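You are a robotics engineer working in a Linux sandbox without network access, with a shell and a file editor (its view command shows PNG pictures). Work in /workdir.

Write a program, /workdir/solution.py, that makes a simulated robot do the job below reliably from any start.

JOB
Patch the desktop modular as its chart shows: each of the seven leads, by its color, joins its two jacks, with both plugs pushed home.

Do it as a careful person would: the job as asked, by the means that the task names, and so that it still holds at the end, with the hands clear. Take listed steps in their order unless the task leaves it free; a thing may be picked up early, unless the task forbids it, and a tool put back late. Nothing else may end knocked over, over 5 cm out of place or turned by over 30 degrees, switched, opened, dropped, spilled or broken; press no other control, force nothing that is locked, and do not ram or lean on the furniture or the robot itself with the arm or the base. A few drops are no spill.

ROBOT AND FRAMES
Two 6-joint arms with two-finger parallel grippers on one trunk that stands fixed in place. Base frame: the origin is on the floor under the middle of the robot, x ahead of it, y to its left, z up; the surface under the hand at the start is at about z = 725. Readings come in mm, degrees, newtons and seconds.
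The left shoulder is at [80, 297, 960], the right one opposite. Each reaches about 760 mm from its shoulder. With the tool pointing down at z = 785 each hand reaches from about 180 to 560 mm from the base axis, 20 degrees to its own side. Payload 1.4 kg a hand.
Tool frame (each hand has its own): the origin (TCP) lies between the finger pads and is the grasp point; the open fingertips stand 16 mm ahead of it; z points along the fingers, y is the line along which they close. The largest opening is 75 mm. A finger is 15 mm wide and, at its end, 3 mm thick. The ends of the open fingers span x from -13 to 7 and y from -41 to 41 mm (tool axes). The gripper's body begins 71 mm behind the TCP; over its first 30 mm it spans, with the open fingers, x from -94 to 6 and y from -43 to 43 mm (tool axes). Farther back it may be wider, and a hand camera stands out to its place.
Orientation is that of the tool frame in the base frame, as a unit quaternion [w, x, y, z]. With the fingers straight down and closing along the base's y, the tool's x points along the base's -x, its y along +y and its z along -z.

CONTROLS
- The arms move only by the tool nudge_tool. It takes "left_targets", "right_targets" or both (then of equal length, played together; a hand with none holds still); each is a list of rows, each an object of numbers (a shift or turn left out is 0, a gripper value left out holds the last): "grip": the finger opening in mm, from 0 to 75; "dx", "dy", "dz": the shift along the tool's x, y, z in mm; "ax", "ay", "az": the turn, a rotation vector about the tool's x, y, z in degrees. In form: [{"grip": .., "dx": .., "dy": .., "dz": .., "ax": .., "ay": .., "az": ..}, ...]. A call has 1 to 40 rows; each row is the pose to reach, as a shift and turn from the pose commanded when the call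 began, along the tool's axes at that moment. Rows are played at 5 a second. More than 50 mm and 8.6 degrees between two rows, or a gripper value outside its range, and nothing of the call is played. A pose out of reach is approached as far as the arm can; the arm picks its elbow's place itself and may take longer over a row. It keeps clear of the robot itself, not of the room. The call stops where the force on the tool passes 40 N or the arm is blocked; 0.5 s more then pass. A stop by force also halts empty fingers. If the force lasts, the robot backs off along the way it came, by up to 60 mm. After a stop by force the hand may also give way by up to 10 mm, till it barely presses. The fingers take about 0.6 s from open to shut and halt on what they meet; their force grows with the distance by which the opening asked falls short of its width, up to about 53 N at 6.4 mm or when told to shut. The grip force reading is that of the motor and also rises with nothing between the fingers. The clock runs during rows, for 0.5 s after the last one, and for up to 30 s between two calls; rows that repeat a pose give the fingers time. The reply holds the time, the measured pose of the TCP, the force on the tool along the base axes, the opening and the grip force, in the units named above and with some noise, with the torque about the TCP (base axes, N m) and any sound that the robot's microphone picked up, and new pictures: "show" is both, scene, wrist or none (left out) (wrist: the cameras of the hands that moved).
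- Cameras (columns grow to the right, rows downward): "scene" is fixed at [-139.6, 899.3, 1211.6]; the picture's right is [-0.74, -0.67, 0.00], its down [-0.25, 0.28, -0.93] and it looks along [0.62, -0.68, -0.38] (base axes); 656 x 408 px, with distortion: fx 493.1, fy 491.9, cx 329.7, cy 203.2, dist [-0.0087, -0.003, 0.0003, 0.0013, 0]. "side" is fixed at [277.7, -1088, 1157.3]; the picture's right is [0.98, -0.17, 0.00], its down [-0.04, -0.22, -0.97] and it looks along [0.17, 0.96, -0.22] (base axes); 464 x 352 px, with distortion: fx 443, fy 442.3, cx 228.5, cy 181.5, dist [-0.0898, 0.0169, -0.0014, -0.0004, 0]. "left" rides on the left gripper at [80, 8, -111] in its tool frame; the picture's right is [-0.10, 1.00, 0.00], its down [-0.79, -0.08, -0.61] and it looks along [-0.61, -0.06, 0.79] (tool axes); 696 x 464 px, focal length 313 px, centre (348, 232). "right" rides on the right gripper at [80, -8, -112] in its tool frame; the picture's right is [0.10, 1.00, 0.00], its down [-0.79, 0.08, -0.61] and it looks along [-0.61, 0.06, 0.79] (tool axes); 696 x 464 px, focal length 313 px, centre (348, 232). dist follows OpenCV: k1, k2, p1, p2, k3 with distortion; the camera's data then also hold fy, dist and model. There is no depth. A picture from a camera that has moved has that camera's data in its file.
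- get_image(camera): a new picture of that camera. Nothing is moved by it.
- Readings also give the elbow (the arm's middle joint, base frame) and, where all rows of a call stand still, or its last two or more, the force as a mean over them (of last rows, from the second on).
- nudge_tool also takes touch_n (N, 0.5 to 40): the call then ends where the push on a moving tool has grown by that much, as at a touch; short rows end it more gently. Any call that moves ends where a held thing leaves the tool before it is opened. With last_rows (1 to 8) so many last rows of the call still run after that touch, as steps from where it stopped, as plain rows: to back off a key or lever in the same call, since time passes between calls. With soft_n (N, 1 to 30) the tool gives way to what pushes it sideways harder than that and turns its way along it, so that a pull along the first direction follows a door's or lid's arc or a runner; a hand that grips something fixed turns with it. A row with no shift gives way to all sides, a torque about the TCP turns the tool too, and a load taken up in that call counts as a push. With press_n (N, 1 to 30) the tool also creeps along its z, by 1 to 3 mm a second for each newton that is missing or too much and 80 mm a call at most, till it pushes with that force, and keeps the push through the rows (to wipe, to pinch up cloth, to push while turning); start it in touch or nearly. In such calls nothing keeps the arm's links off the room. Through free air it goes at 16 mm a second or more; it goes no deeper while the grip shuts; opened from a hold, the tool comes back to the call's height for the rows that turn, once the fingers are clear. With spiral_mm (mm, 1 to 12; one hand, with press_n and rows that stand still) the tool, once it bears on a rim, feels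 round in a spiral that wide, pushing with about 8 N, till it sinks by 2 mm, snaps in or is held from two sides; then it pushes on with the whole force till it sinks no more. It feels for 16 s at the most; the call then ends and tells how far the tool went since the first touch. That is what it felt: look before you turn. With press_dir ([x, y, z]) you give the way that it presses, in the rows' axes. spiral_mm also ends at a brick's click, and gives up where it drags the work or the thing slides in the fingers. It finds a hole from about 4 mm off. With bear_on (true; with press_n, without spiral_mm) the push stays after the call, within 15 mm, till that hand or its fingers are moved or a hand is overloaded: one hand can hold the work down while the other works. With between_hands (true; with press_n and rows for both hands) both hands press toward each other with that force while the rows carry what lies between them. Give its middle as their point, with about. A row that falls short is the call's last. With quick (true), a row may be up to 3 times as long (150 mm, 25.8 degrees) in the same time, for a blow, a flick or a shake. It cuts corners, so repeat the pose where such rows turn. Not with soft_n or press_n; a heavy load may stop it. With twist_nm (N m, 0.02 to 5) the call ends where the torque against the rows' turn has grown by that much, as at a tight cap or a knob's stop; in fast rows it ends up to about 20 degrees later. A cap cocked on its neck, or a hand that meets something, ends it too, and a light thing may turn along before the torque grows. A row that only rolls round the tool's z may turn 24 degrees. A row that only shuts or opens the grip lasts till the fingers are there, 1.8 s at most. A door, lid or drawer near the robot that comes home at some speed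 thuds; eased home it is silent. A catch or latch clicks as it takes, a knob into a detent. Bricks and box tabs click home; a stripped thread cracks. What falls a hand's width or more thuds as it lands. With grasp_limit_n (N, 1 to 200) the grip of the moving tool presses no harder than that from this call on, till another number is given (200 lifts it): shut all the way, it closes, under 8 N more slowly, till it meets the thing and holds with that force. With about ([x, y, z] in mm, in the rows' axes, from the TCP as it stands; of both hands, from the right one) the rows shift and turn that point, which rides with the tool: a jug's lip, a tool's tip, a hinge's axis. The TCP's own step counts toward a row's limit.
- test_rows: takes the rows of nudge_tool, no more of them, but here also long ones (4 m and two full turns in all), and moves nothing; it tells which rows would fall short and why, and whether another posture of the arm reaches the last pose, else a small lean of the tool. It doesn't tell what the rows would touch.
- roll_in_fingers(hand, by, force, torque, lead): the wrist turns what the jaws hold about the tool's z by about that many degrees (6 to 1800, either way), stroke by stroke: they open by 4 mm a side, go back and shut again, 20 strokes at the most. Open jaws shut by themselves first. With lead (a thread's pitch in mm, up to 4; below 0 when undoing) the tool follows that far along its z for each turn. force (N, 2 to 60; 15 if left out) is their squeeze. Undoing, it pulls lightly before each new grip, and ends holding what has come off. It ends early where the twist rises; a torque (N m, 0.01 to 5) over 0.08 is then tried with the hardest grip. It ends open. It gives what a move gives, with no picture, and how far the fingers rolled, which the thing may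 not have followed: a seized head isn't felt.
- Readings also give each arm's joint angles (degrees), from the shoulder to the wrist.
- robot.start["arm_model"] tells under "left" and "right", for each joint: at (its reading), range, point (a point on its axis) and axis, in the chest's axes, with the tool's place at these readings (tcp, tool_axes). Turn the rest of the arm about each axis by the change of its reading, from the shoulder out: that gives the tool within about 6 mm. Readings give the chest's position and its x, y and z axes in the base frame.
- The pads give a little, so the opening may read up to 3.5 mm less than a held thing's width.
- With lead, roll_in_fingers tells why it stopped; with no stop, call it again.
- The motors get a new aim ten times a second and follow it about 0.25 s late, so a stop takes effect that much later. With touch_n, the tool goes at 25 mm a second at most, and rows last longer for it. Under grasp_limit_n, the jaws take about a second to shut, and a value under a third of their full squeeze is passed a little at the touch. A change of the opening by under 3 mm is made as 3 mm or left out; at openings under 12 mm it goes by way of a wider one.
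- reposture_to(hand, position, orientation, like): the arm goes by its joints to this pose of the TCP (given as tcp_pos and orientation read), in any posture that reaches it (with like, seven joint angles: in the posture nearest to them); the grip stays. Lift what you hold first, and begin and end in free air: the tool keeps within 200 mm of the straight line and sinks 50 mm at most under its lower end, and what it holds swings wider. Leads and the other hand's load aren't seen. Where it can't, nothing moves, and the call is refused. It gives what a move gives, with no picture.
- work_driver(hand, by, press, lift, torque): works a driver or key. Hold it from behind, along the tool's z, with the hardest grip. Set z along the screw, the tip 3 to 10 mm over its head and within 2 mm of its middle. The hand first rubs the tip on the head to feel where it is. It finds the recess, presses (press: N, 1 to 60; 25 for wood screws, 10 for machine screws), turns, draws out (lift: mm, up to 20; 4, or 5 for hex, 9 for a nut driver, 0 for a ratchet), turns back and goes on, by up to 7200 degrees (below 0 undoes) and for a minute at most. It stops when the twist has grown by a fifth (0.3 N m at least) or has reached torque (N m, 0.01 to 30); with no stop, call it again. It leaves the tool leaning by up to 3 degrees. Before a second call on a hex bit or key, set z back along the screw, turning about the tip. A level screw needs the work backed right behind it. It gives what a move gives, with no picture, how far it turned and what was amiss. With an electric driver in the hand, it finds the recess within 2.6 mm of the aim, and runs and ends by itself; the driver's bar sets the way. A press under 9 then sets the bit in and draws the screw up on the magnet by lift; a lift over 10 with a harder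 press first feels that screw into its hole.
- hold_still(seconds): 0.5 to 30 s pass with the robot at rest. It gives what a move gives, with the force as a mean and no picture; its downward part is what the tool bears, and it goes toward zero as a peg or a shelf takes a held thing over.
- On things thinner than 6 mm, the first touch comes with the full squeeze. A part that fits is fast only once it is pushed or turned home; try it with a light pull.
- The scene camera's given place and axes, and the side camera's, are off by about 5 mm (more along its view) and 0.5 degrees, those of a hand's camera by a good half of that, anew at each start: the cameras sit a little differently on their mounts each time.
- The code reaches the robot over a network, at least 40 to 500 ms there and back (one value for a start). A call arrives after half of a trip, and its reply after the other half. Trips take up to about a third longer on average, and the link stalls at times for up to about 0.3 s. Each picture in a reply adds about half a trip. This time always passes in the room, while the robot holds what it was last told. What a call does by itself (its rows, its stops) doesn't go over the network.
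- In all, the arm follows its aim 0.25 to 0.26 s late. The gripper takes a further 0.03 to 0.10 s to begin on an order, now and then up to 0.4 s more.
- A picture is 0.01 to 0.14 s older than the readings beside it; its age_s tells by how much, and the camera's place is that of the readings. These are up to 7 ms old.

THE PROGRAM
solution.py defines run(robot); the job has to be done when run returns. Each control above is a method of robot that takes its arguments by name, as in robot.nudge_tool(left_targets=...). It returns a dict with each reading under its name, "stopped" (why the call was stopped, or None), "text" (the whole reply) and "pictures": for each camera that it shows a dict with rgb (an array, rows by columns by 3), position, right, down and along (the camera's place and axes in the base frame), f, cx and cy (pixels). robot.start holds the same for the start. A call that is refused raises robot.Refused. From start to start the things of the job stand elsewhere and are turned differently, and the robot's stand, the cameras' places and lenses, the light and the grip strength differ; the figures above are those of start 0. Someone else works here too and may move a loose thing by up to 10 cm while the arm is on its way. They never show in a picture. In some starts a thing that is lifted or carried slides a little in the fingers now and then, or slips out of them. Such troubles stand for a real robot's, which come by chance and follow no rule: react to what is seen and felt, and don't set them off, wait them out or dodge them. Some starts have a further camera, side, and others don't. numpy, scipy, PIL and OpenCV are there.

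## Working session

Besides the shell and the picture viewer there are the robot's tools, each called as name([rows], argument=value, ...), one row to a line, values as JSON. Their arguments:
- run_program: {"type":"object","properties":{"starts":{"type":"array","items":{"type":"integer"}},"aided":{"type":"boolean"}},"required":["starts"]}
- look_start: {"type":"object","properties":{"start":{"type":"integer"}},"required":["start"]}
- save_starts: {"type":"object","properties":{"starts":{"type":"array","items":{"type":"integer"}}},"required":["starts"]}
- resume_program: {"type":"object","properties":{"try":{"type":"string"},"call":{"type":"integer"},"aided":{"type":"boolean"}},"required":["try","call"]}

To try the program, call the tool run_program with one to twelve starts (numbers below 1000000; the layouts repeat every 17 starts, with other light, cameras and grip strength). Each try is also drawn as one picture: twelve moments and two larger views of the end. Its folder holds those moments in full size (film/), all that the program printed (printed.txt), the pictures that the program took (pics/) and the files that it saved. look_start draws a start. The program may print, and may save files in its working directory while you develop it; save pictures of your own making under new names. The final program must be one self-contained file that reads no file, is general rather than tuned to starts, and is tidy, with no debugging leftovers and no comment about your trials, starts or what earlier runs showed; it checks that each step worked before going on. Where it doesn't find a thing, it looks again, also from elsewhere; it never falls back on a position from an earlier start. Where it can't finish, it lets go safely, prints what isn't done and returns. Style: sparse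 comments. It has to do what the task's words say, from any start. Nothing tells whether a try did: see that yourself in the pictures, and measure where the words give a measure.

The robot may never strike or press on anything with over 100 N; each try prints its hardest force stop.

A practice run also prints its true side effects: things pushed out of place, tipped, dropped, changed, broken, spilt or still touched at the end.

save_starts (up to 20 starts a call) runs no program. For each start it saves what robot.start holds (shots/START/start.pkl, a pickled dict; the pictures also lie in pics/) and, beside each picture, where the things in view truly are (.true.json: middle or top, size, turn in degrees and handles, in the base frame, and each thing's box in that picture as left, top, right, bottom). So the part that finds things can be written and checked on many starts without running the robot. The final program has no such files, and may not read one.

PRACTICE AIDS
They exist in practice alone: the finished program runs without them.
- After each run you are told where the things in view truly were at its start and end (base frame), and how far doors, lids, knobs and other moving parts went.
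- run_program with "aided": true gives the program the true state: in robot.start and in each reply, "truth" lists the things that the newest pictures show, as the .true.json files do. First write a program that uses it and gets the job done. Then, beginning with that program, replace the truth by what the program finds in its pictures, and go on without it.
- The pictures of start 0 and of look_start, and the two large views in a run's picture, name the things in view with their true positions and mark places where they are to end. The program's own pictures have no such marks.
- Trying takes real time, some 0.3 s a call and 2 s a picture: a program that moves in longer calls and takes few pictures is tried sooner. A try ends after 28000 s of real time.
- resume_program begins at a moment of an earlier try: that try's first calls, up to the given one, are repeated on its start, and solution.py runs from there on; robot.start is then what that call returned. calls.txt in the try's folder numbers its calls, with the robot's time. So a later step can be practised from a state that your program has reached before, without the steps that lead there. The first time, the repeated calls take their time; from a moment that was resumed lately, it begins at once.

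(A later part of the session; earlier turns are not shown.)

```bash
cd /workdir; cat src/05_kin.py src/10_panel.py src/12_colour.py src/15_plug.py; cat dbg.py e12.py mk.sh sm.py sv.py
```

```text
class Chain:
    """Kinematics of one arm."""

    JOINTS = [0, 1, 3, 4, 5, 6]

    def __init__(self, model, chest):
        self.zero = np.array(model["at"])[self.JOINTS] * DEG
        self.limits = np.array(model["range"])[self.JOINTS] * DEG
        self.points = chest(np.array(model["point"])[self.JOINTS])
        self.axes = unit(np.array(model["axis"])[self.JOINTS]) @ chest.R.T
        self.tool = chest @ Pose(Rotation.from_matrix(np.array(model["tool_axes"]).T).as_matrix(), model["tcp"])

    def forward(self, q):
        """The tool's pose and its Jacobian."""
        link, points, axes = Pose(), [], []
        for point, axis, angle in zip(self.points, self.axes, q - self.zero):
            points.append(link(point))
            axes.append(link.R @ axis)
            R = turn(axis * angle)
            link = link @ Pose(R, point - R @ point)
        tool = link @ self.tool
        return tool, np.hstack([np.cross(axes, tool.t - points), axes]).T

    def inverse(self, goal, q):
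        """Joint angles nearest to the goal, and the miss that remains."""
        weight = np.repeat([1.0, 200.0], 3)
        for _ in range(40):
            tool, jacobian = self.forward(q)
            miss, jacobian = tool.error_to(goal) * weight, jacobian * weight[:, None]
            if np.linalg.norm(miss) < 0.005:
                break
            step = np.linalg.solve(jacobian.T @ jacobian + 25 * np.eye(6), jacobian.T @ miss)
            q = np.clip(q + step * min(1, 0.3 / np.abs(step).max()), *self.limits.T)
        return q, np.linalg.norm(miss)


# Panel frame: x into the case, y to the left, z up. Jacks 0-8 are the upper row from the left, 9-17 the lower.
PITCH = 48.0
JACKS = np.array([[0, (4 - column) * PITCH + 9 * row, 21 * row] for row in (1, -1) for column in range(9)])
PANEL_Z = 780.0
FACE_HALF = np.array([216.0, 56.0])


def dark_spots(view):
    """Centres and diameters of compact dark spots on a lighter ground."""
    gray = cv2.GaussianBlur(view.gray, (0, 0), 0.7)
    ratio = gray / (cv2.morphologyEx(gray, cv2.MORPH_CLOSE, np.ones((31, 31), np.uint8)) + 1)
    labels, _ = ndimage.label(ndimage.binary_fill_holes(ratio < 0.6))
    spots = []
    for index, box in enumerate(ndimage.find_objects(labels), 1):
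        box = tuple(slice(max(s.start - 2, 0), s.stop + 2) for s in box)
        blob = labels[box] == index
        if not 25 <= blob.sum() <= 1200:
            continue
        axes = np.linalg.eigvalsh(np.cov(np.nonzero(blob), bias=True))
        if axes[0] < 0.2 * axes[1] or blob.sum() < 0.95 * 4 * np.pi * np.sqrt(axes.prod()):
            continue
        weight = np.clip((0.85 - ratio[box]) / 0.5, 0, 1) * ndimage.binary_dilation(blob)
        weight[ndimage.binary_erosion(blob)] = 1
        row, column = ndimage.center_of_mass(weight)
        spots.append((column + box[1].start, row + box[0].start, 2 * np.sqrt(blob.sum() / np.pi)))
    return np.array(spots).reshape(-1, 3)


def find_jack_grid(view):
    """Camera pose in the panel's frame from the pattern of empty jacks, and the jacks that were seen."""
    spots = dark_spots(view)
    rays = view.rays(spots[:, :2])
    ahead = rays[:, 0] > 0.3
    spots, flat = spots[ahead], rays[ahead] / rays[ahead, :1]
    best = (None, np.zeros(len(JACKS), bool))
    for a in range(len(spots)):
        for b in range(len(spots)):
            step = flat[a] - flat[b]
            spacing = np.linalg.norm(spots[a, :2] - spots[b, :2]) / spots[[a, b], 2].mean()
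            if abs(step[2]) >= 0.35 * step[1] or not 2.4 < spacing < 5:
                continue
            for first in (11, 12, 13, 14):
                guess = Pose(view.pose.R, JACKS[first] - flat[a] * PITCH / step[1])
                pose, points, pixels = guess, JACKS[first:first + 2], spots[[a, b], :2]
                for reach in (60, 110, 170, 500, 500):
                    pose, _ = fit_camera(view, guess, points, pixels, (100.0, 6 * DEG))
                    gaps = np.linalg.norm(view.project(JACKS, pose)[:, None] - spots[:, :2], axis=2)
                    near = np.linalg.norm(JACKS - JACKS[first] + Y * PITCH / 2, axis=1) < reach
                    seen = near & (gaps.min(1) < (5 if reach < 500 else 2.5))
                    points, pixels = JACKS[seen], spots[gaps.argmin(1)[seen], :2]
                    if seen.sum() < 3:
                        break
                else:
                    if seen.sum() > best[1].sum():
                        best = (fit_camera(view, guess, points, pixels, (100.0, 6 * DEG), 0.3)[0], seen)
                    if seen.sum() >= 17:
                        return best
                if seen.sum() < 3:
                    break
    return best


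class PanelPrint:
    """The panel's jacks and lettering as first seen, for finding the panel again behind plugs and cords."""

    SCALE = 1.5
    HALF = np.array([17, 11])

    def __init__(self, view, pose):
        self.patches = []
        face = self.flatten(view, pose, 0)
        centres = [jack[1:] + [0, rise] for jack in JACKS for rise in (0, 16)]
        centres += [np.array([y, 48.0]) for y in np.arange(-4, 4.5, 0.5) * PITCH]
        for centre in centres:
            at = np.round((centre + FACE_HALF + 8) * self.SCALE).astype(int)
            patch = self.window(face, at, 0)
            if patch.std() > 0.05 and np.percentile(patch, 70) > 0.85:
                self.patches.append((at, patch.copy()))

    def flatten(self, view, pose, margin):
        half = FACE_HALF + 8 + margin / self.SCALE
        ys, zs = (np.arange(2 * h * self.SCALE + 1) / self.SCALE - h for h in half)
        grid = np.stack(np.broadcast_arrays(0.0, ys[None], zs[:, None]), -1)
        face = cv2.GaussianBlur(sample(view.gray, view.project(grid, pose), cv2.BORDER_CONSTANT), (0, 0), 0.9)
        return (face + 8) / (cv2.morphologyEx(face, cv2.MORPH_CLOSE, np.ones((29, 29), np.uint8)) + 8)

    def window(self, face, at, margin):
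        low, high = at - self.HALF, at + self.HALF + 1 + 2 * margin
        return face[low[1]:high[1], low[0]:high[0]]

    def scores(self, view, pose, margin):
        face = self.flatten(view, pose, margin)
        face += np.random.default_rng(0).normal(0, 0.01, face.shape).astype(np.float32)
        return [cv2.matchTemplate(self.window(face, at, margin), patch, cv2.TM_CCOEFF_NORMED)
                for at, patch in self.patches]

    def matches(self, view, pose, scores, least):
        points, found = [], []
        for (at, _), score in zip(self.patches, scores):
            row, column = np.unravel_index(score.argmax(), score.shape)
            if score[row, column] < least or not 0 < min(row, column) <= max(row, column) < len(score) - 1:
                continue
            fine = [(a - c) / (2 * (a - 2 * b + c) - 1e-6)
                    for a, b, c in (score[row, column - 1:column + 2], score[row - 1:row + 2, column])]
            points.append(np.r_[0, at / self.SCALE - FACE_HALF - 8])
            found.append(points[-1] + np.r_[0, (np.array([column, row]) + fine - len(score) // 2) / self.SCALE])
        return np.array(points).reshape(-1, 3), view.project(np.array(found).reshape(-1, 3), pose)

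    def locate(self, view, guess, search=25.0):
        """Camera pose in the panel's frame and the number of letterings that confirm it, or None."""
        margin, slack = int(search * self.SCALE), 10
        scores = self.scores(view, guess, margin)
        spread = np.ones((slack + 1, slack + 1), np.uint8)
        votes = sum(cv2.dilate(np.maximum(s - 0.65, 0) ** 2, spread) for s in scores)
        row, column = np.unravel_index(cv2.GaussianBlur(votes, (0, 0), 3).argmax(), votes.shape)
        guess = guess.shifted(-np.array([0, column - margin, row - margin]) / self.SCALE)
        pose = guess
        for margin, least, tolerance in ((slack + 4, 0.72, 1.5), (5, 0.78, 0.6), (3, 0.8, 0.3)):
            points, pixels = self.matches(view, pose, self.scores(view, pose, margin), least)
            if len(points) < 5:
                return None
            pose, miss = fit_camera(view, guess, points, pixels, (20.0, 2 * DEG), tolerance)
        good = miss < 0.8
        lettering = good & (np.linalg.norm(points[:, None] - JACKS, axis=2).min(1) > 5)
        return (pose, lettering.sum()) if good.sum() >= 6 and lettering.sum() > 0.3 * good.sum() else None
PANEL_TINT = np.array([1.13, 1.0, 0.81])
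# Hue (degrees) and its tolerance, least saturation.
COLOURS = {"red": (1, 11, 0.55), "orange": (25, 10, 0.66), "yellow": (48, 10, 0.66), "green": (128, 32, 0.33),
           "blue": (220, 20, 0.42), "purple": (285, 35, 0.33), "white": None}


def ramp(value, zero, one):
    return np.clip((value - zero) / (one - zero), 0, 1)


def hsv(rgb):
    return np.moveaxis(cv2.cvtColor(np.float32(rgb).reshape(1, -1, 3), cv2.COLOR_RGB2HSV).reshape(rgb.shape), -1, 0)


def likeness(rgb, colour, light):
    """How well each pixel passes for a lead of that colour, 0 to 1. White must be as bright as light."""
    hue, saturation, value = hsv(rgb)
    if COLOURS[colour] is None:
        return ramp(saturation, 0.30, 0.20) * ramp(value, 0.75 * light, light)
    middle, tolerance, least = COLOURS[colour]
    # Where red is overexposed, the warm colours look yellower and paler.
    glare = ramp(rgb[..., 0], 235, 248)
    drift = glare * (7 if colour in ("orange", "yellow") else 0)
    off = np.abs((hue - middle - drift + 180) % 360 - 180) - drift
    return ramp(off, tolerance + 3, tolerance - 3) * ramp(saturation + 0.08 * glare, least - 0.07, least + 0.07) * ramp(value, 25, 50)


def hue_doubts(hue):
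    """How far the hue is from that of each colour, in tolerances."""
    return {name: np.abs(wrap((hue - shade[0]) * DEG)) / ((shade[1] + 16) * DEG) for name, shade in COLOURS.items() if shade}


def white_balance(view, camera):
    """Gains that give the panel, seen from that camera pose, its usual tint. Red is left as it is."""
    points = np.array([[0, y, z] for y in np.arange(-200, 201, 8) for z in (-40, -8, 0, 8)])
    pixels = view.project(points, camera)
    colours = sample(view.rgb, pixels[view.sees(pixels)])
    tint = np.median(colours[colours.sum(1) >= np.median(colours.sum(1))], axis=0)
    return PANEL_TINT / PANEL_TINT[0] * tint[0] / tint
# A plug's parts along its axis from the collar's face: from, to, radius at either end.
PIN = (0.0, 29.7, 2.9, 2.9)
COLLAR = (-3.0, 0.0, 7.2, 7.2)
BARREL = (-28.0, -3.0, 7.0, 7.0)
CONE = (-40.0, -28.0, 2.8, 4.1)
CONTOURS = ("barrel", "cone", "pin", "front", "rear", "tip")


class Plug:
    """A plug's axis: the middle of its collar's face and the way its pin points."""

    def __init__(self, point, way):
        self.point, self.way = np.array(point, float), unit(np.array(way, float))

    def at(self, distance):
        return self.point + np.multiply.outer(distance, self.way)

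    def carried(self, pose):
        return Plug(pose(self.point), pose.R @ self.way)

    def distance(self, other):
        return np.linalg.norm(self.at(-15) - other.at(-15))

    @property
    def yaw(self):
        return np.arctan2(self.way[1], self.way[0])

    def covers(self, eye, rays, *parts):
        """Which rays from the eye meet one of these parts."""
        start, pace = (eye - self.point) @ self.way, rays @ self.way + 1e-9
        off, drift = eye - self.at(start), rays - np.outer(pace, self.way)
        nearest = -(drift @ off) / (drift ** 2).sum(1)
        hit = np.zeros(len(rays), bool)
        for low, high, *radii in parts:
            along = np.clip(start + nearest * pace, low, high)
            gap = np.linalg.norm(off + drift * ((along - start) / pace)[:, None], axis=1)
            hit |= gap < np.interp(along, [low, high], radii)
        return hit

    def outline(self, eye):
        """Points of the contours seen from the eye, their tangents, points inside them, and their groups."""
        toward = eye - self.at((eye - self.point) @ self.way)
        front, side = unit(toward), unit(np.cross(self.way, toward))
        rows = []
        for group, (low, high, *radii), count in (("barrel", BARREL, 12), ("cone", CONE, 5), ("pin", PIN, 8)):
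            along = np.linspace(low + 1.5, high - 1.5, count)
            radius = np.interp(along, [low, high], radii)
            slope = (radii[1] - radii[0]) / (high - low)
            angle = np.arccos(np.clip((radius + slope * ((eye - self.at(along)) @ self.way)) / np.linalg.norm(toward), -1, 1))
            rows += [(group, s, r, sign * a, slope, s) for sign in (1, -1) for s, r, a in zip(along, radius, angle)]
        rows += [("front", BARREL[1], BARREL[3], a, None, BARREL[1] - 3) for a in np.linspace(-1.1, 1.1, 9)]
        rows += [("rear", BARREL[0], BARREL[2], a, None, BARREL[0] + 3) for a in np.linspace(0, 2 * np.pi, 24, False)]
        rows += [("tip", PIN[1], PIN[3] - 0.5, a, None, PIN[1] - 3) for a in np.linspace(0, 2 * np.pi, 12, False)]
        groups, along, radius, angle, slope, inner = map(np.array, zip(*rows))
        out = np.outer(np.cos(angle), front) + np.outer(np.sin(angle), side)
        slope = slope.astype(float)[:, None]
        tangents = np.where(np.isnan(slope), np.cross(self.way, out), self.way + slope * out)
        inside = self.at(inner) + out * (radius * (groups == "front"))[:, None]
        return self.at(along) + out * radius[:, None], tangents, inside, groups


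def plug_edges(view, plug, colour, reach):
    """Where the plug's contours are found in the picture: pixels, normals, groups and how clear each is."""
    eye = view.pose.t
    points, tangents, inside, groups = plug.outline(eye)
    pixels = view.project(points)
    normals = unit(view.project(points + 0.1 * tangents) - pixels + 1e-9)[:, ::-1] * [1, -1]
    normals *= np.sign(((pixels - view.project(inside)) * normals).sum(1))[:, None]
    metal = (groups == "pin") | (groups == "tip")
    outside = view.rays(pixels + 2 * normals)
    hidden = plug.covers(eye, outside, BARREL, CONE) | metal & plug.covers(eye, outside, COLLAR, PIN)
    shown = view.sees(pixels, 3) & (~hidden | (groups == "front"))

    steps = np.arange(-reach - 2.5, reach + 2.6, 0.5)
    profile = sample(view.smooth, pixels[:, None] + steps[:, None] * normals[:, None])
    change = np.linalg.norm(profile[:, 7:-3] - profile[:, 3:-7], axis=2)
    inner, outer = profile[:, :-10], profile[:, 10:]
    gate = likeness(inner, colour, 70) - 0.8 * likeness(outer, colour, 0.95 * inner.max(axis=2) + 1)
    gate = np.where(metal[:, None], 1.0, gate.clip(0))
    steps = steps[5:-5]
    peak = np.pad((change[:, 1:-1] >= change[:, :-2]) & (change[:, 1:-1] > change[:, 2:]), ((0, 0), (1, 1)))
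    score = peak * np.sqrt(change) * gate * np.exp(-0.5 * (steps / reach) ** 2)
    best = score.argmax(1).clip(1, len(steps) - 2)
    a, b, c = (change[np.arange(len(best)), best + k] for k in (-1, 0, 1))
    shift = steps[best] + 0.5 * np.clip((a - c) / (2 * (a - 2 * b + c) - 1e-6), -1, 1)
    clear = ramp(score.max(1), 2, 5) * np.where(metal, 0.6, 1.0) * shown
    return pixels + shift[:, None] * normals, normals, np.where(shown, groups, ""), clear


def fit_plug(view, guess, colour, prior, reaches=(7, 4, 2.5, 2), contours=CONTOURS):
    """The plug that best explains the view, and the share of each contour that was found.

    prior(plug) gives residuals in standard deviations."""
    across = np.linalg.svd(guess.way[None])[2][1:]
    middle = np.mean(BARREL[:2])

    def make(x):
        way = unit(guess.way + x[3:] @ across / 30)
        return Plug(guess.at(middle) + x[:3] - middle * way, way)

    def misses(x):
        return ((view.project(make(x).outline(view.pose.t)[0]) - pixels) * normals).sum(1)

    x = np.zeros(5)
    for reach in reaches:
        pixels, normals, groups, clear = plug_edges(view, make(x), colour, reach)
        clear *= np.isin(groups, contours)
        miss, pull = misses(x), prior(make(x))
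        slopes = np.array([misses(x + step) - miss for step in np.eye(5) * 0.01]).T / 0.01
        pulls = np.array([prior(make(x + step)) - pull for step in np.eye(5) * 0.01]).T / 0.01
        change = np.zeros(5)
        for scale in (1.0, 0.5, 0.3, 0.25):
            trust = clear / np.sqrt(1 + ((miss + slopes @ change) / (scale * reach)) ** 2) / 0.8
            change = np.linalg.lstsq(np.vstack([slopes * trust[:, None], pulls]), -np.r_[miss * trust, pull], rcond=None)[0]
        x = x + change
    found = (clear > 0.3) & (np.abs(misses(x)) < 1.2)
    return make(x), {name: found[groups == name].sum() / max((groups == name).sum(), 3) for name in contours}


def lying(guess, level_spread=8.0, pitch_spread=4 * DEG):
    """Prior for a plug that lies on the table or a mat."""
    def prior(plug):
        shift = plug.point - guess.point
        return np.r_[shift[:2] / 25, shift[2] / level_spread, plug.way[2] / pitch_spread, wrap(plug.yaw - guess.yaw) / (25 * DEG)]
    return prior


def distinct(plugs, apart=13):
    kept = []
    for plug in plugs:
        if all(plug.distance(other) > apart for other in kept):
            kept.append(plug)
    return kept


def spot_plugs(view, colour, level):
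    """Rough places of the plugs of that colour that lie at about that level."""
    ground = cv2.morphologyEx(view.smooth.max(axis=2), cv2.MORPH_OPEN, np.ones((45, 45), np.uint8))
    like = likeness(view.smooth, colour, np.clip(2.1 * ground, 70, 170))
    mask = cv2.morphologyEx((like > 0.5).astype(np.uint8), cv2.MORPH_CLOSE, np.ones((3, 3), np.uint8))
    depth = cv2.GaussianBlur(cv2.distanceTransform(mask, cv2.DIST_L2, 5), (0, 0), 1.0)
    pixels = np.argwhere((depth > 2.5) & (depth >= cv2.dilate(depth, np.ones((9, 9)))))[:, ::-1]
    middles = view.on_level(pixels, level)
    distance = (middles - view.pose.t) @ view.pose.R[:, 2]
    radius = depth[pixels[:, 1], pixels[:, 0]] * distance / view.f
    # Along and across from the barrel's middle, and how much the colour is expected there.
    along, across, weight = np.array([(s, y, 1.0) for s in (-10, -3, 3, 10) for y in (-5, 0, 5)]
                                     + [(s, 0, 1.0) for s in (-18, -22, -26, -31)]
                                     + [(s, 0, -1.0 if COLOURS[colour] else -0.2) for s in (25, 30, 35, 40)]
                                     + [(s, y, -1.0) for s in (-30, -23, 24, 30) for y in (-6, 6)]
                                     + [(s, y, -0.5) for s in (-10, 0, 10) for y in (-10.5, 10.5)]).T
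    ways = np.array([heading(yaw) for yaw in np.arange(0, 360, 6) * DEG])[:, None]
    spots = []
    for middle in middles[(radius > 3.8) & (radius < 12) & (distance < 480)]:
        sides = unit(np.cross(ways, view.pose.t - middle))
        centres = middle + ways * np.arange(-12, 13, 3.0)[:, None]
        places = centres[:, :, None] + (ways * along[:, None] + sides * across[:, None])[:, None]
        score = sample(like, view.project(places).reshape(-1, len(weight), 2), cv2.BORDER_CONSTANT) @ weight
        best = np.unravel_index(score.argmax(), centres.shape[:2])
        if score.max() > 8:
            way = ways[best[0], 0]
            spots.append((score.max(), Plug(centres[best] - np.mean(BARREL[:2]) * way, way)))
    return distinct(plug for _, plug in sorted(spots, key=lambda spot: -spot[0]))


def convincing(found):
    return found["barrel"] > 0.6 and sum(found.values()) - found["barrel"] > 2.4


def has_colour(view, plug, colour):
    """Whether the shaded parts of the plug, which glare has not changed, are nearest to that colour."""
    if COLOURS[colour] is None:
        return True
    side = unit(np.cross(plug.way, view.pose.t - plug.point))
    points = plug.at(np.arange(-32, -6, 1.5))[:, None] + np.outer(np.linspace(-6, 6, 13), side)
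    colours = sample(view.smooth, view.project(points.reshape(-1, 3)))
    colours = colours[likeness(colours, colour, 0) > 0.5]
    if len(colours) < 20:
        return False
    doubts = hue_doubts(hsv(np.median(colours[np.argsort(colours[:, 1])[:len(colours) // 3]], axis=0))[0])
    return min(doubts, key=doubts.get) == colour
import pickle,time,traceback
np.set_printoptions(precision=2,suppress=True,linewidth=220)
_LOG=open('log.txt','a')
def log(*a):
    print(*a,file=_LOG,flush=True)
VIEWS=[]
_look=Arm.look
def look(self):
    v=_look(self); v.n=len(VIEWS)
    VIEWS.append(dict(rgb=np.round(v.rgb/self.gains).astype(np.uint8),gains=self.gains,side=self.side,q=v.q,read=(v.read.R,v.read.t),pose=(v.pose.R,v.pose.t),tool=(self.pose.R,self.pose.t),width=self.width,f=v.f))
    pickle.dump(VIEWS[-1],open('view%03d.pkl'%v.n,'wb')); VIEWS[-1]=None
    return v
Arm.look=look
import os
START=int(os.getcwd().split('start')[-1].split('_')[0]) if 'start' in os.getcwd() else -1
_note=Arm.note
def note(self,reply):
    _note(self,reply)
    extra=[l for l in reply.get('text','').split('\n') if l and not l.startswith(('left','right','chest','clock','stops so','truth'))]
    if extra and reply.get('clock',0)>0: log('   !!',reply.get('clock'),self.side,self.reading.t,self.force,extra)
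Arm.note=note
def Q(q): return ' '.join(f'{k[0]}{x:.1f}' for k,x in q.items())
def run(robot):
    J=Patcher(robot)
    try:
        try: J.work()
        except Trouble as t: log('GAVE UP',t)
        J.park(J.active)
        print(len(J.seated),len(J.home),dict(J.setbacks))
    except Exception: log(traceback.format_exc()); print('crash')
#!/bin/bash
# usage: mk.sh [experiment.py]
cd /workdir
python3 - "$@" <<'P'
import sys,glob
parts=[open(f).read().strip('\n') for f in sorted(glob.glob('src/*.py'))]
if len(sys.argv)>1: parts+=[open('dbg.py').read(),open(sys.argv[1]).read()]
s='\n\n\n'.join(parts)+'\n'
if len(sys.argv)==1: s=''.join(l for l in s.splitlines(True) if not l.rstrip().endswith('#D'))
compile(s,'solution.py','exec')
open('solution.py','w').write(s)
P
import sys,re,glob
# compact per-plug summary of a run's logs
for f in sorted(glob.glob(f'/workdir/runs/{sys.argv[1]}*/log.txt')):
    print('==',f.split('/')[-2]); line=''
    for l in open(f):
        w=l.split()
        if not w: continue
        if l.startswith('PATCH'):
            if line: print(line)
            m=re.search(r'\[ *(\S+) +(\S+) +(\S+?) *\] (\S+) \[(.*)\] roll (\S+)',l)
            line=f'{w[1]} {w[2]} j{w[3]} {w[4][0]} ({float(m[1]):.0f},{float(m[2]):.0f},{float(m[3]):.0f} {m[4]}°)'+(f' r{m[6]}' if m[6]!='0' else '')+':'
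        elif l.startswith(' hover'): line+=f' h{w[1]}'
        elif l.startswith('  closed'): line+=f' w{w[1]}'
        elif l.startswith('  ENTER'): line+=' in' if w[1]=='True' else ' x'
        elif l.startswith('  HOME'): line+=' SNAP'+w[3][:-2] if w[1]=='True' else ' p'
        elif l.startswith('  regrasp'): line+=' R' if 9<float(w[1])<16 else f' R!{w[1]}'
        elif l.startswith(' GAP') and 'REV' not in line:
            g=-float(re.search(r'\[ *(\S+)',l)[1]); q={x[0]:float(x[1:]) for x in w[-7:-1]}
            line+=f' g{g:.1f}' if q['b']>.5 and q['f']+q['r']+q['c']>1.6 else f' g?{w[1]}'
        elif l.startswith('  local') and w[1]=='False': line+=' NOPANEL'
        elif l.startswith(' place'): line+=' RELAY'
        elif l.startswith('TROUBLE') or l.startswith('GAVE'): line+=' !! '+l.strip()[8:90]
        elif l.startswith('   !!') and 'stopped' in l: line+=' STOP('+('force' if 'force on' in l else 'blocked' if 'blocked' in l else l[l.index('stopped'):][:90])+')'
        elif l.startswith('   !!') and 'snap' not in l: line+=' '+l[l.rindex('['):].strip()
        elif l.startswith('REVIEW'): print(line[:900]); line=l.strip()
        elif l.startswith(('Trace','  File')): print(l.strip())
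    print(line[:900])
# sv.py cols scale [x0 y0 w h] run:n ...  -> v/a.png
from lib import *
a=sys.argv[1:]; cols,k=int(a[0]),float(a[1]); a=a[2:]; box=None
if ':' not in a[0]: box=list(map(int,a[:4])); a=a[4:]
ims=[]
for spec in a:
    run,ns=spec.split(':')
    for n in ns.split(','):
        im=bgr(loadview(run.replace('_','_start'),int(n)))
        if box: im=im[box[1]:box[1]+box[3],box[0]:box[0]+box[2]]
        im=cv2.resize(im,None,fx=k,fy=k,interpolation=cv2.INTER_CUBIC); cv2.putText(im,f'{run}:{n}',(4,14),0,.5,(0,255,0)); ims.append(im)
while len(ims)%cols: ims.append(ims[0]*0)
cv2.imwrite('v/a.png',np.vstack([np.hstack(ims[i:i+cols]) for i in range(0,len(ims),cols)]))
```

```bash
cd /workdir; python3 sm.py 013 | cut -c1-260 | head -170
```

```text
== 013_start101
79 orange j14 l (-108,168,-37 1°): h19 w12.5 x in p g24.1 R p g?24 g24.0 R p g?26 g24.9 R p g24.1 R p g23.0 !! a orange plug does not go home
258 orange j9 l (-114,209,-36 57°): h31 w12.5 in p g13.6 R STOP(blocked) p g4.8 R SNAP7 g0.9
352 purple j5 r (-97,-190,-42 2°): h38 w12.5 in p g12.1 R SNAP20 g-0.2
421 purple j16 r (-91,-235,-44 -51°): h44 w12.5 in p g11.5 R SNAP17 g0.1
502 green j12 l (-114,242,-42 1°): h50 w12.2 x x x in p g?56 g24.0 R p g24.2 R p g16.9 R SNAP17 g0.3
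679 green j2 l (-118,281,-37 58°): h62 w12.2 in p g?65 g?66 g?67 g?68 !! the green plug has come out of its jack
737 green j2 l (-32,119,-53 4°): h70 w12.5 x in p g22.2 R STOP(blocked) p g3.3 R SNAP12 g0.7
852 white j6 r (-92,-266,-37 1°): h78 w12.5 x in p g12.6 R SNAP17 g0.1
849 white j17 l (-105,-283,-41 125°): RELAY !! the white plug is not where it was seen
849 white j17 l (-105,-285,-39 124°): RELAY !! the white plug is not where it was seen
993 white j17 r (-86,-309,-37 -55°): h93 w12.5 x x x x x x x x !! the white plug did not go into its jack
1209 yellow j13 r (-85,-339,-38 2°) r-12: h104 w12.5 in p !! the right arm cannot reach its goal
849 yellow j1 l (-96,-336,-37 -76°): RELAY h110 w12.2
1302 yellow j1 l (-119,-29,-39 28°): h119 w0.0 !! the fingers missed the yellow plug !! the fingers missed the yellow plug
== 013_start102
75 orange j14 l (-96,143,-36 -1°): h19 w12.4 in p g13.5 R SNAP20 g0.6
144 orange j9 l (-90,186,-35 61°): h25 w12.4 in p g11.7 R SNAP17 g0.6
212 purple j5 l (-115,-209,-39 2°): h31 w12.4 in p g12.7 R SNAP17 g-0.2
288 purple j16 r (-116,-253,-45 -47°): h37 w12.4 in p g13.7 R p g11.5 R SNAP25 g0.6
389 green j12 l (-85,216,-40 -1°): h44 w12.4 in p g22.7 R p g14.0 R SNAP17 g0.3
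484 green j2 l (-78,256,-38 53°): h51 w12.4 in p g12.1 R SNAP15 g0.5
554 white j6 l (-123,-285,-38 2°): h57 w12.4 in p g14.2 R SNAP20 g0.9
639 white j17 r (-126,-324,-39 -54°): h63 w12.4 x in p g?67 g21.6 R p g23.0 R p g23.0 R p g23.6 R p g23.4 !! a white plug does not go home
636 yellow j13 l (-129,-359,-37 1°) r-12: RELAY h76 w12.4
636 yellow j13 l (-178,-260,-38 6°) r-12: h79 w12.4 in p g13.3 R SNAP17 g0.8
926 yellow j1 l (-148,-334,-39 -82°): h85 w12.4 in p g12.1 R SNAP15 g0.7
1003 red j0 l (-67,365,-37 -1°): h91 w12.4 in p g12.7 R SNAP17 g0.1
1068 red j11 l (-61,405,-36 44°) r24: h97 w12.4 in p g14.5 R p g10.6 R SNAP17 g0.4
1172 blue j3 l (-75,290,-40 -1°): h104 w12.4 in p g13.8 R SNAP17 g0.6
1242 blue j15 l (-70,330,-41 61°) r24: h110 w12.4 in p g?113 g?114 g?115 g?116 R p g?117 g?118 g?119 g?120 R p g?121 g?122 g?123 g?124 R p g?125 g?126 g?127 g?128 R p g26.6 !! a blue plug does not go home g1.0 g0.7 g1.4 g?130 g?130 g0.9 g0.6 g0.6 g0.8 g0.8 g?1
REVIEW {14: [1.0, 1.0], 9: [0.4], 5: [0.6, 0.9], 16: [0.7], 12: [0.6, 0.8], 2: [0.8, 0.6], 6: [1.4, 0.8], 17: [], 13: [0.8, 1.0], 1: [0.2], 0: [0.4], 11: [0.4], 3: [0.1, 0.7], 15: []} R p !! the blue plug has come out of its jack
1490 blue j15 l (-31,-120,-55 -6°) r24: h142 STOP(force) w17.0 !! the fingers missed the blue plug
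1511 blue j15 l (-34,-125,-51 -21°) r24: h144 w0.0 !! the fingers missed the blue plug
1532 blue j15 l (-39,-127,-50 -25°) r24: h146 w0.0 !! the fingers missed the blue plug
1554 blue j15 l (-40,-133,-51 -28°) r24: h148 w12.4 in p g?151 g?152 g?153 g?154 R p g?155 g?156 g?157 g?158 R p g?159 g?160 g?161 g?162 R p g23.8 R p g23.1 !! a blue plug does not go home !! a blue plug does not go home
== 013_start103
90 orange j14 l (-132,131,-35 -2°): h18 w12.5 in p g?21 g?22 g?23 g?24 R STOP(stopped in row 2 (left hand): the held thing left the tool; the commanded pose is now the ) p g?25 g?26 g?27 g?28 !! the orange plug has come out of its jack
200 orange j14 l (-138,173,-34 46°): h30 w12.5 in p g13.6 R SNAP20 g1.0 R p g1.0
325 orange j9 l (-68,-67,-34 180°): !! no arm reaches the orange plug
335 orange j9 l (-66,-67,-36 180°): !! no arm reaches the orange plug
344 green j12 l (-143,203,-38 -2°): h41 w12.5 in p g?44 g?45 g?46 g?47 R p g?48 g?49 g?50 g?51 R p g?52 g?53 g?54 g?55 R!0.0 g?56 g?57 g?58 g?59 !! the green plug has come out of its jack
532 purple j5 l (-53,-233,-35 -2°): h61 w12.1 in p g13.2 R SNAP17 g0.9
630 purple j16 l (-50,-273,-46 -59°): h67 w12.5 in p g16.8 R SNAP25 g0.4
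737 green j12 l (-35,39,-49 -18°): h73 w12.5 x x x x x in p g?81 g?82 g?83 g?84 R p g?85 g?86 g24.9 R p g?88 g?89 g24.9 R p g24.7 R p g24.7 !! a green plug does not go home
1050 green j2 l (-20,32,-31 -12°): !! the green plug is not where it was seen
1063 blue j3 l (-155,278,-37 -2°): h96 w12.5 in p g14.0 R SNAP22 g0.6
1156 blue j15 l (-162,318,-32 67°): h102 w12.5 x in p g12.8 R p g8.5 R p g5.5 R p g3.1 R SNAP17 g0.5
1389 white j6 r (-52,-306,-31 -1°): h112 w12.1 in p g11.8 R SNAP20 g0.5
1491 white j17 r (-42,-350,-33 -60°): h118 w12.5 x in p g13.5 R SNAP20 g0.4
1619 red j0 l (-168,350,-35 -2°): h125 w12.1 x x in p g13.3 R SNAP20 g0.3
1762 red j11 l (-174,392,-30 60°) r-12: h133 w12.5 x x x x x in p g13.7 R SNAP20 g0.7 !! the left arm cannot reach its goal !! the left arm cannot reach its goal
== 013_start104
90 purple j5 r (-121,-140,-36 2°): h19 w12.3 in p g13.3 R SNAP20 g0.3
182 purple j16 r (-118,-185,-43 -45°): h25 w12.5 x in p g11.7 R SNAP20 g0.0
306 orange j9 l (-86,210,-36 -4°): h32 w12.5 x in p g12.1 R STOP(blocked) p g2.8 R SNAP12 g1.7 R p g0.6
487 orange j14 l (-76,250,-35 12°) r24: h41 w12.5 in p g14.3 R SNAP25 g0.2
595 white j6 r (-127,-213,-36 2°): h47 w12.5 in p g8.8 R SNAP12 g0.8
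592 white j17 l (-144,-233,-39 133°): RELAY h55 h56 w12.7
744 white j17 r (-207,-246,-33 -57°): h59 w12.5 in p g21.0 R p g24.6 R p g?64 g21.6 R p g?66 g21.9 R p g23.2 !! a white plug does not go home
967 green j12 l (-72,283,-40 -4°): h70 w12.3 x in p g13.2 R SNAP20 g0.5
1087 green j2 l (-65,321,-36 64°): h77 w12.5 in p g11.1 R SNAP15 g0.1
1183 yellow j13 l (-132,-288,-36 1°) r-12: RELAY h85 w12.5
1183 yellow j13 l (-179,-183,-35 11°) r-12: h88 w12.2 in p g12.1 R SNAP17 g0.6
1325 yellow j1 l (-140,-319,-33 -70°): h94 w10.4 in STOP(stopped in row 1 (left hand): the held thing left the tool; the commanded pose is now the ) p g15.6 R SNAP17 g0.3
1426 red j0 l (-51,429,-35 -4°): h100 w12.3 in p g11.4 R SNAP15 g0.1
1516 red j11 l (-44,469,-34 54°) r24: h106 w12.3 x in p g12.7 R SNAP25 g0.6
1643 blue j3 l (-61,356,-40 -4°): h113 w12.3 in p g11.3 R SNAP10 g0.0
1729 blue j15 l (-68,370,-35 75°) r24: h119 w12.5 x x x x x in p g28.6 R p g?128 g?129 g?130 g?131 R p g28.3 R p g?133 g?134 g?135 g?136 R p g?137 g?138 g?139 g28.1 !! a blue plug does not go home g0.4 g0.2 g1.1 g?141 g?141 g0.8 g0.7 g0.9 g0.9 g1.0 g?142 g1.1 
REVIEW {5: [0.7, 1.1], 16: [0.4], 9: [1.1], 14: [0.2, 0.7], 6: [1.1, 0.9], 17: [], 12: [0.9, 0.7], 2: [0.8, 0.5], 13: [1.0, 0.8], 1: [-0.4], 0: [0.6], 11: [0.3], 3: [0.2, 0.8], 15: []} R!0.0 R!4.8 !! the blue plug has come out of its jack
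2176 blue j15 r (-37,-127,-56 -13°) r24: h159 STOP(force) w13.2 in p g?162 g?163 g?164 g?165 !! the blue plug has come out of its jack
2266 blue j15 r (-40,-120,-52 -21°) r24: h167 w0.0 !! the fingers missed the blue plug
2294 blue j15 r (-61,-147,-52 -55°) r24: h169 w12.5 in p g?172 g?173 g?174 g?175 !! the blue plug has come out of its jack
2371 blue j15 r (-37,-115,-50 -20°) r24: h177 w0.0 !! the fingers missed the blue plug !! the fingers missed the blue plug
== 013_start105
75 orange j14 l (-82,151,-36 4°): h18 w12.4 in p g13.5 R SNAP20 g0.8
152 orange j9 l (-82,194,-36 53°): h24 w12.5 in p g13.8 R SNAP17 g0.4
224 purple j5 l (-98,-179,-40 3°): h30 w12.4 in p g13.5 R SNAP17 g0.2
295 purple j16 l (-96,-222,-39 -41°): h36 w12.5 in p g11.5 R SNAP20 g-0.0
373 green j12 l (-82,226,-39 3°): h42 w12.4 x in STOP(blocked) p g14.9 R SNAP17 g0.6
467 green j2 l (-81,266,-39 52°): h49 w12.5 in p g13.2 R SNAP15 g0.3
540 white j6 l (-100,-254,-34 3°): h55 w12.4 in p g14.3 R SNAP17 g1.1 R p g1.3 R p g1.2 R p g0.7
73 white j17 r (-118,-272,-35 133°): h64 h65 w12.5 in p g?68 g?69 g25.0 R p g?71 g?72 g?73 g?74 R p g?75 g?76 g?77 g?78 !! the white plug has come out of its jack
845 white j17 r (-31,-217,-46 -28°): h80 w0.0 !! the fingers missed the white plug !! the right arm cannot reach its goal
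703 yellow j13 l (-102,-329,-33 4°) r-12: h82 w12.2 in p g11.4 R SNAP10 g0.3
955 yellow j1 l (-111,-334,-33 -77°): h88 w12.5 in p g13.9 R SNAP15 g0.9
1038 red j0 l (-86,377,-35 4°): h94 w12.5 in p g13.0 R SNAP15 g0.0
1106 red j11 l (-86,418,-33 50°) r24: h100 w12.5 in p g23.4 R SNAP12 g0.3
1179 blue j3 l (-84,301,-37 4°): h106 w12.4 in p g13.3 R SNAP20 g0.9
1250 blue j15 l (-88,341,-32 68°) r24: h112 w12.5 in p g23.1 R SNAP20 g0.6
1334 white j17 l (-26,-220,-51 -24°): h118 STOP(force) w21.4 !! the fingers missed the white plug
1356 white j17 l (-29,-217,-47 -27°): h120 STOP(force) !! the left arm was stopped: stopped in row 4 (left hand): the force on the tool pass
1368 white j17 l (-30,-216,-46 -27°): h122 STOP(force) w1.1 !! the fingers missed the white plug
1391 white j17 l (-30,-217,-47 -28°): h124 STOP(force) w21.2 !! the fingers missed the white plug !! the fingers missed the white plug
== 013_start106
74 orange j14 l (-130,133,-35 -1°): h18 w12.4 in p g13.5 R SNAP20 g0.6
143 orange j9 l (-130,178,-35 58°): h24 w12.6 in p g13.7 R SNAP17 g0.8
217 green j12 l (-130,208,-40 0°): h30 w12.4 in p g?33 g?34 g25.0 R p g24.2 R p g?37 g?38 g?39 g?40 R p g?41 g?42 g?43 g?44 R p g?45 g?46 g?47 g?48 !! a green plug does not go home
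395 green j2 l (-27,39,-36 -14°): h50 w12.4 in p g11.3 R SNAP17 g0.6
468 purple j5 l (-97,-216,-37 1°): h56 w12.4 in p g14.1 R SNAP17 g1.9 R p g0.1
570 purple j16 l (-94,-261,-39 -57°): h63 w12.4 x in p g12.5 R p g11.4 R SNAP20 g0.2
690 white j6 l (-130,-293,-37 -179°): !! no arm reaches the white plug
690 white j6 l (-129,-294,-38 -180°): !! no arm reaches the white plug
703 white j6 r (-97,-292,-38 1°): h73 w12.4 in p g?76 g13.5 R SNAP22 g0.6
786 white j17 r (-97,-332,-37 -58°): h80 w12.6 in p g15.8 R SNAP22 g0.7
860 red j0 l (-133,356,-37 -1°): h86 w12.4 in p g14.0 R SNAP20 g0.1
935 red j11 l (-131,398,-35 49°) r24: h92 w12.4 x x in p g24.6 R p g11.4 R SNAP17 g0.3
1077 blue j3 l (-131,281,-38 -1°): h101 w12.4 in p g13.7 R SNAP17 g0.5
1147 blue j15 l (-131,322,-33 67°) r24: h107 w12.6 x in p g16.3 R p g10.6 R SNAP25 g0.1
1272 yellow j13 l (-96,-366,-38 1°) r-12: !! the yellow plug is not where it was seen
1293 yellow j13 l (-96,-366,-40 1°) r-12: RELAY h119 w12.4
1293 yellow j13 l (-117,-279,-38 3°) r-12: h122 w12.4 in p g12.8 R p g7.4 R SNAP17 g0.1
1435 yellow j1 l (-116,-324,-42 -81°): h129 w12.4 in p g13.1 R SNAP17 g1.2 R p g0.6 g0.5 g0.8 g1.3 g0.8 g0.1 g0.7 g?136 g0.2 g0.8 g?136 g0.8 g?137 g1.1 g0.9 g0.6 g0.2 g0.5 g0.4 g1.1 g0.2 g?138 g0.7 g0.2
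REVIEW {14: [0.5, 0.7], 9: [0.4], 12: [], 2: [1.1, 1.1], 5: [0.2, 0.9], 16: [0.8], 6: [1.3, 0.7], 17: [0.8], 0: [0.2], 11: [0.6], 3: [0.2, 0.7], 15: [0.1], 13: [0.8, 0.5], 1: [0.2]} R p !! the green plug has come out of its jack
1591 green j12 l (-128,249,-35 62°) r24: h147 w12.4 x in p g15.3 R SNAP20 g0.4 g0.7 g0.6 g0.8 g0.6 g0.3 g0.7 g0.3 g0.5 g?154 g0.8 g0.2 g1.1 g0.7 g0.5 g0.1 g0.6 g0.5 g0.3 g1.1 g0.0 g?156 g0.3 g0.6
REVIEW {14: [0.7, 0.7], 9: [0.4], 2: [1.1, 1.1], 5: [0.4, 0.7], 16: [0.6], 6: [0.8, 0.4], 17: [0.6], 0: [0.0], 11: [0.5], 3: [0.0, 0.3], 15: [0.3], 13: [0.8, 0.6], 1: [0.6], 12: [0.2, 0.5]}
```

```bash
cd /workdir; show(){ awk -v pat="$2" '$0~"^PATCH"{p=($0~pat)} p' runs/013_start$1/log.txt | grep -v cand | head -${3:-48} | cut -c1-200; }; show 106 "217 green"; echo; show 106 "74 orange" 40
```

```text
PATCH 217 green 12 left [-129.76  208.3   -39.82] 0 [22, -57] roll 0
 hover 30 green [-130.68  206.18  -36.3 ] yaw -0.9 pitch -3.4 moved [-0.95 -2.1   3.52]
  above [-0.05 -0.41 -5.52] [-3.4 -0.8  1.1]
  down [ 1.16 -0.57  0.05] [-0.7  0.7  2.8]
  closed 12.4 [ 0.77 -0.98  0.36] [0.7 0.6 2.8]
  held 31 12.4 pred [-0.74  0.   11.51] [-42.65  -0.    38.78] seen [-0.21  0.02 12.19] [-42.79  -0.05  38.41] f0.2 r0.9 t0.2
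  held 32 12.4 pred [-0.74  0.   11.51] [-42.65  -0.    38.78] seen [-0.26  0.07 12.53] [-43.49   0.02  37.66] f0.8 r1.0 t0.4
  local True [-0.94  1.88 -0.01]
   creep -10 [-6.62 -0.21  2.04] [-4.2  0.7  1.9]
   creep -7.5 [-10.03   0.08  -1.02] [-5.1  0.4  1.7]
   creep -5 [-5.31  0.28 -0.1 ] [-5.2  2.2  1.2]
   creep -2.5 [-4.2   0.13 -0.59] [-4.5  0.9  1.3]
   creep 0 [ 0.74 -1.06 -0.56] [-4.2  0.3  1.8]
   press 3 0.0 [ 1.25 -0.85 -0.26] [-5.6  2.   0.9]
   press 3 0.5 [ 2.15 -0.86  1.54] [-1.8  0.1 -5.2]
   press 3 0.5 [ 2.24 -0.81  1.74] [-0.8  0.6 -5.6]
   press 3 1.5 [ 2.45 -0.9   2.24] [-2.  -0.2 -5.3]
   press 3 2.5 [ 2.64 -0.74  2.64] [-1.9 -1.4 -7.6]
   press 3 0.0 [ 1.46 -0.33  0.45] [-4.6  1.   0. ]
   press 5 0.0 [ 2.36 -0.46  0.64] [-7.9  0.5 -0.4]
   press 6 0.0 [ 6.94 -0.02  2.48] [-6.1  1.  -1.8]
  ENTER True [ 6.94 -0.02  2.48]
   home 5.0 [ 9.15 -0.08  3.68] [-9.9  1.   3.4] [-0.56  1.37 -2.84 -3.99  0.02 -0.73]
   home 5.0 [ 9.37 -0.18  3.46] [-11.    0.6   3.7] [-0.56  1.54 -2.95 -4.41  0.11 -0.66]
   home 7.5 [10.04 -0.05  4.16] [-11.9   0.7   3.2] [-0.72  1.13 -3.26 -7.37  0.16 -0.54]
   home 10.0 [10.43  0.26  4.36] [-13.9   1.    2.7] [-0.78  0.8  -3.98 -9.84  0.43 -0.5 ]
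   home 12.5 [11.18  0.3   4.76] [-15.7   0.6   2.4] [ -0.9    0.45  -4.78 -12.01   0.6   -0.6 ]
   home 15.0 [12.24  0.54  5.07] [-17.4   1.1   1. ] [ -0.94   0.01  -5.2  -14.8    0.9   -0.56]
  HOME False 12 17.5 [ 8.73 -0.66  3.21] [-1.  -0.3  1.4]
  local True [-0.04  1.13 -0.64]
 GAP 33 green 12 [-24.19   0.45  -0.4 ] b1.0 c0.6 p0.8 f0.2 r0.6 t0.7 False
  local True [-0.08  0.68 -0.14]
 GAP 34 green 12 [-21.5    0.96  -0.85] b1.0 c0.6 p0.5 f0.1 r0.6 t0.4 False
  local True [ 0.36 -0.32  0.01]
 GAP 35 green 12 [-25.02  -0.12  -0.54] b1.0 c0.9 p0.6 f1.0 r0.8 t0.7 False
  regrasp 12.6 [-0.34 -0.89 -0.19] [-0.6  0.  -1.1]
   home 5.0 [ 5.6   0.79 -1.03] [-12.6   1.2   5.2] [-0.42  0.9  -2.64 -2.65 -0.12 -0.47]
   home 7.5 [ 6.1   0.88 -0.84] [-14.6   1.6   5.4] [-0.55  0.68 -3.33 -4.48 -0.03 -0.33]
   home 10.0 [ 6.54  1.25 -0.77] [-16.2   1.5   5.1] [-0.65  0.51 -3.72 -6.93  0.03 -0.42]
   home 12.5 [ 6.95  1.4  -0.33] [-16.5   1.1   5.8] [-0.67  0.24 -4.49 -8.43  0.34 -0.38]
   home 15.0 [ 7.64  1.66 -0.27] [-19.7   2.    6. ] [ -0.87  -0.07  -4.94 -10.5    0.18  -0.45]
   home 17.5 [8.17 1.52 0.16] [-20.8   1.7   6.1] [ -0.91  -0.34  -5.73 -11.98   0.53  -0.32]
   home 20.0 [8.64 1.9  0.36] [-23.2   2.4   5.9] [ -1.02  -0.55  -6.24 -14.11   0.55  -0.39]
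   home 22.5 [9.03 2.01 0.66] [-23.8   1.4   5.8] [ -1.1   -0.78  -6.87 -15.97   0.74  -0.37]
   home 25.0 [9.33 2.02 0.76] [-25.6   1.9   5.6] [ -1.18  -0.98  -7.26 -17.23   0.79  -0.48]
  HOME False 12 27.5 [ 5.53  0.57 -2.95] [-3.6  0.4  3.9]
  local True [ 0.08  0.9  -0.65]
 GAP 36 green 12 [-24.22   0.16  -0.42] b1.0 c0.9 p0.8 f0.4 r0.6 t0.6 False

PATCH 74 orange 14 left [-129.78  132.97  -35.1 ] -1 [19, -57] roll 0
 hover 18 orange [-130.85  133.46  -34.86] yaw -0.4 pitch -0.6 moved [-1.06  0.5   0.24]
  above [-0.23  0.24 -5.96] [0.6 0.5 3. ]
  down [3.59 1.06 1.32] [-4.4  0.1  3.8]
  closed 12.4 [1.98 0.52 1.16] [-3.5 -0.7  1.9]
  held 19 12.4 pred [-2.54  0.   11.67] [-44.68   0.    38.58] seen [-3.23  0.19 12.04] [-45.42   0.25  38.87] f0.4 r0.6 t0.6
  held 20 12.4 pred [-2.54  0.   11.67] [-44.68   0.    38.58] seen [-3.19  0.14 12.09] [-45.4    0.21  38.9 ] f0.8 r0.6 t0.6
  local True [-0.07  1.18  0.67]
   creep -10 [-10.61  -1.41   0.12] [-4.3  1.3  0.4]
   creep -7.5 [-5.54  0.51  1.99] [-4.9  1.9  1. ]
   creep -5 [-5.39  0.62 -0.73] [-3.9  1.5  1.6]
   creep -2.5 [-3.68 -0.12 -0.06] [-4.5  1.5  0.8]
   creep 0 [-2.41  0.4  -0.97] [-4.2  2.   1. ]
   press 3 0.0 [-0.08  0.5   0.27] [-4.8  1.4  0.9]
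   press 3 0.5 [0.62 0.58 2.37] [-3.5  0.  -5.3]
   press 3 0.5 [0.71 0.48 2.67] [-3.   0.5 -4.8]
   press 3 0.0 [0.12 0.79 0.83] [-5.7  1.1  0.6]
   press 5 0.0 [1.19 1.22 0.92] [-6.5  0.9 -0.1]
   press 6 0.0 [6.67 1.21 3.55] [-6.8  1.1 -1.3]
  ENTER True [6.67 1.21 3.55]
   home 5.0 [7.83 1.19 3.51] [-10.    3.    3.5] [-0.75  1.45 -2.39 -4.52  0.67 -0.36]
   home 7.5 [9.25 1.26 3.25] [-10.6   2.4   1.7] [-1.02  1.01 -3.07 -6.51  1.2  -0.44]
   home 7.5 [10.24  1.41  3.25] [-12.5   2.6   2. ] [-1.05  1.07 -3.18 -6.47  1.15 -0.57]
   home 10.0 [11.24  1.55  3.15] [-13.5   2.1   1.6] [-1.28  0.68 -3.78 -8.71  1.77 -0.54]
   home 12.5 [16.8   1.55  3.57] [-13.    1.6  -1.5] [ -1.24  -0.17  -3.7  -10.68   2.62  -0.59]
   home 12.5 [17.38  1.66  3.1 ] [-15.8   3.6   1. ] [ -1.56   0.25  -4.08 -11.52   2.31  -0.69]
   home 15.0 [18.09  1.83  3.5 ] [-17.5   3.1   1.5] [ -1.76  -0.03  -4.83 -13.58   3.    -0.62]
  HOME False 14 17.5 [14.63  0.48  1.74] [-0.8 -0.3  1.6]
  local True [0.94 1.17 0.06]
 GAP 21 orange 14 [-13.48   0.03  -0.26] b1.0 c0.9 p0.8 f1.0 r1.0 t0.9 False
  regrasp 12.6 [-0.46 -0.23  0.22] [-6.   1.8  3. ]
   home 5.0 [17.46  0.76  0.37] [-10.5   2.5   4.5] [-0.97  1.15 -2.39 -2.73 -0.24 -0.67]
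   home 5.0 [17.75  1.09  0.38] [-11.9   2.9   4.8] [-1.1   1.25 -2.54 -2.78 -0.53 -0.69]
   home 7.5 [18.73  1.33  1.07] [-12.7   3.1   5.3] [-1.27  1.04 -2.93 -4.66 -0.04 -0.62]
   home 10.0 [19.29  1.74  1.47] [-13.7   2.3   5. ] [-1.47  0.93 -3.52 -6.56  0.45 -0.6 ]
   home 12.5 [20.38  1.74  1.88] [-16.5   2.4   4.6] [-1.72  0.69 -3.77 -8.7   0.81 -0.57]
   home 15.0 [21.17  2.21  2.17] [-17.3   2.1   4.4] [ -1.91   0.49  -4.55 -10.1    1.29  -0.62]
   home 17.5 [22.03  2.48  2.46] [-20.2   2.7   4.7] [ -2.02   0.33  -5.08 -11.93   1.99  -0.47]
   home 20.0 [29.09  2.25  3.54] [-14.7   1.3  -1.1] [ -1.75  -0.52  -4.6  -13.46   3.03  -0.48]
   !! 132.9 left [494.1 123.8 771.7] [-20.5   2.9   4.1] ['heard: snap']
```

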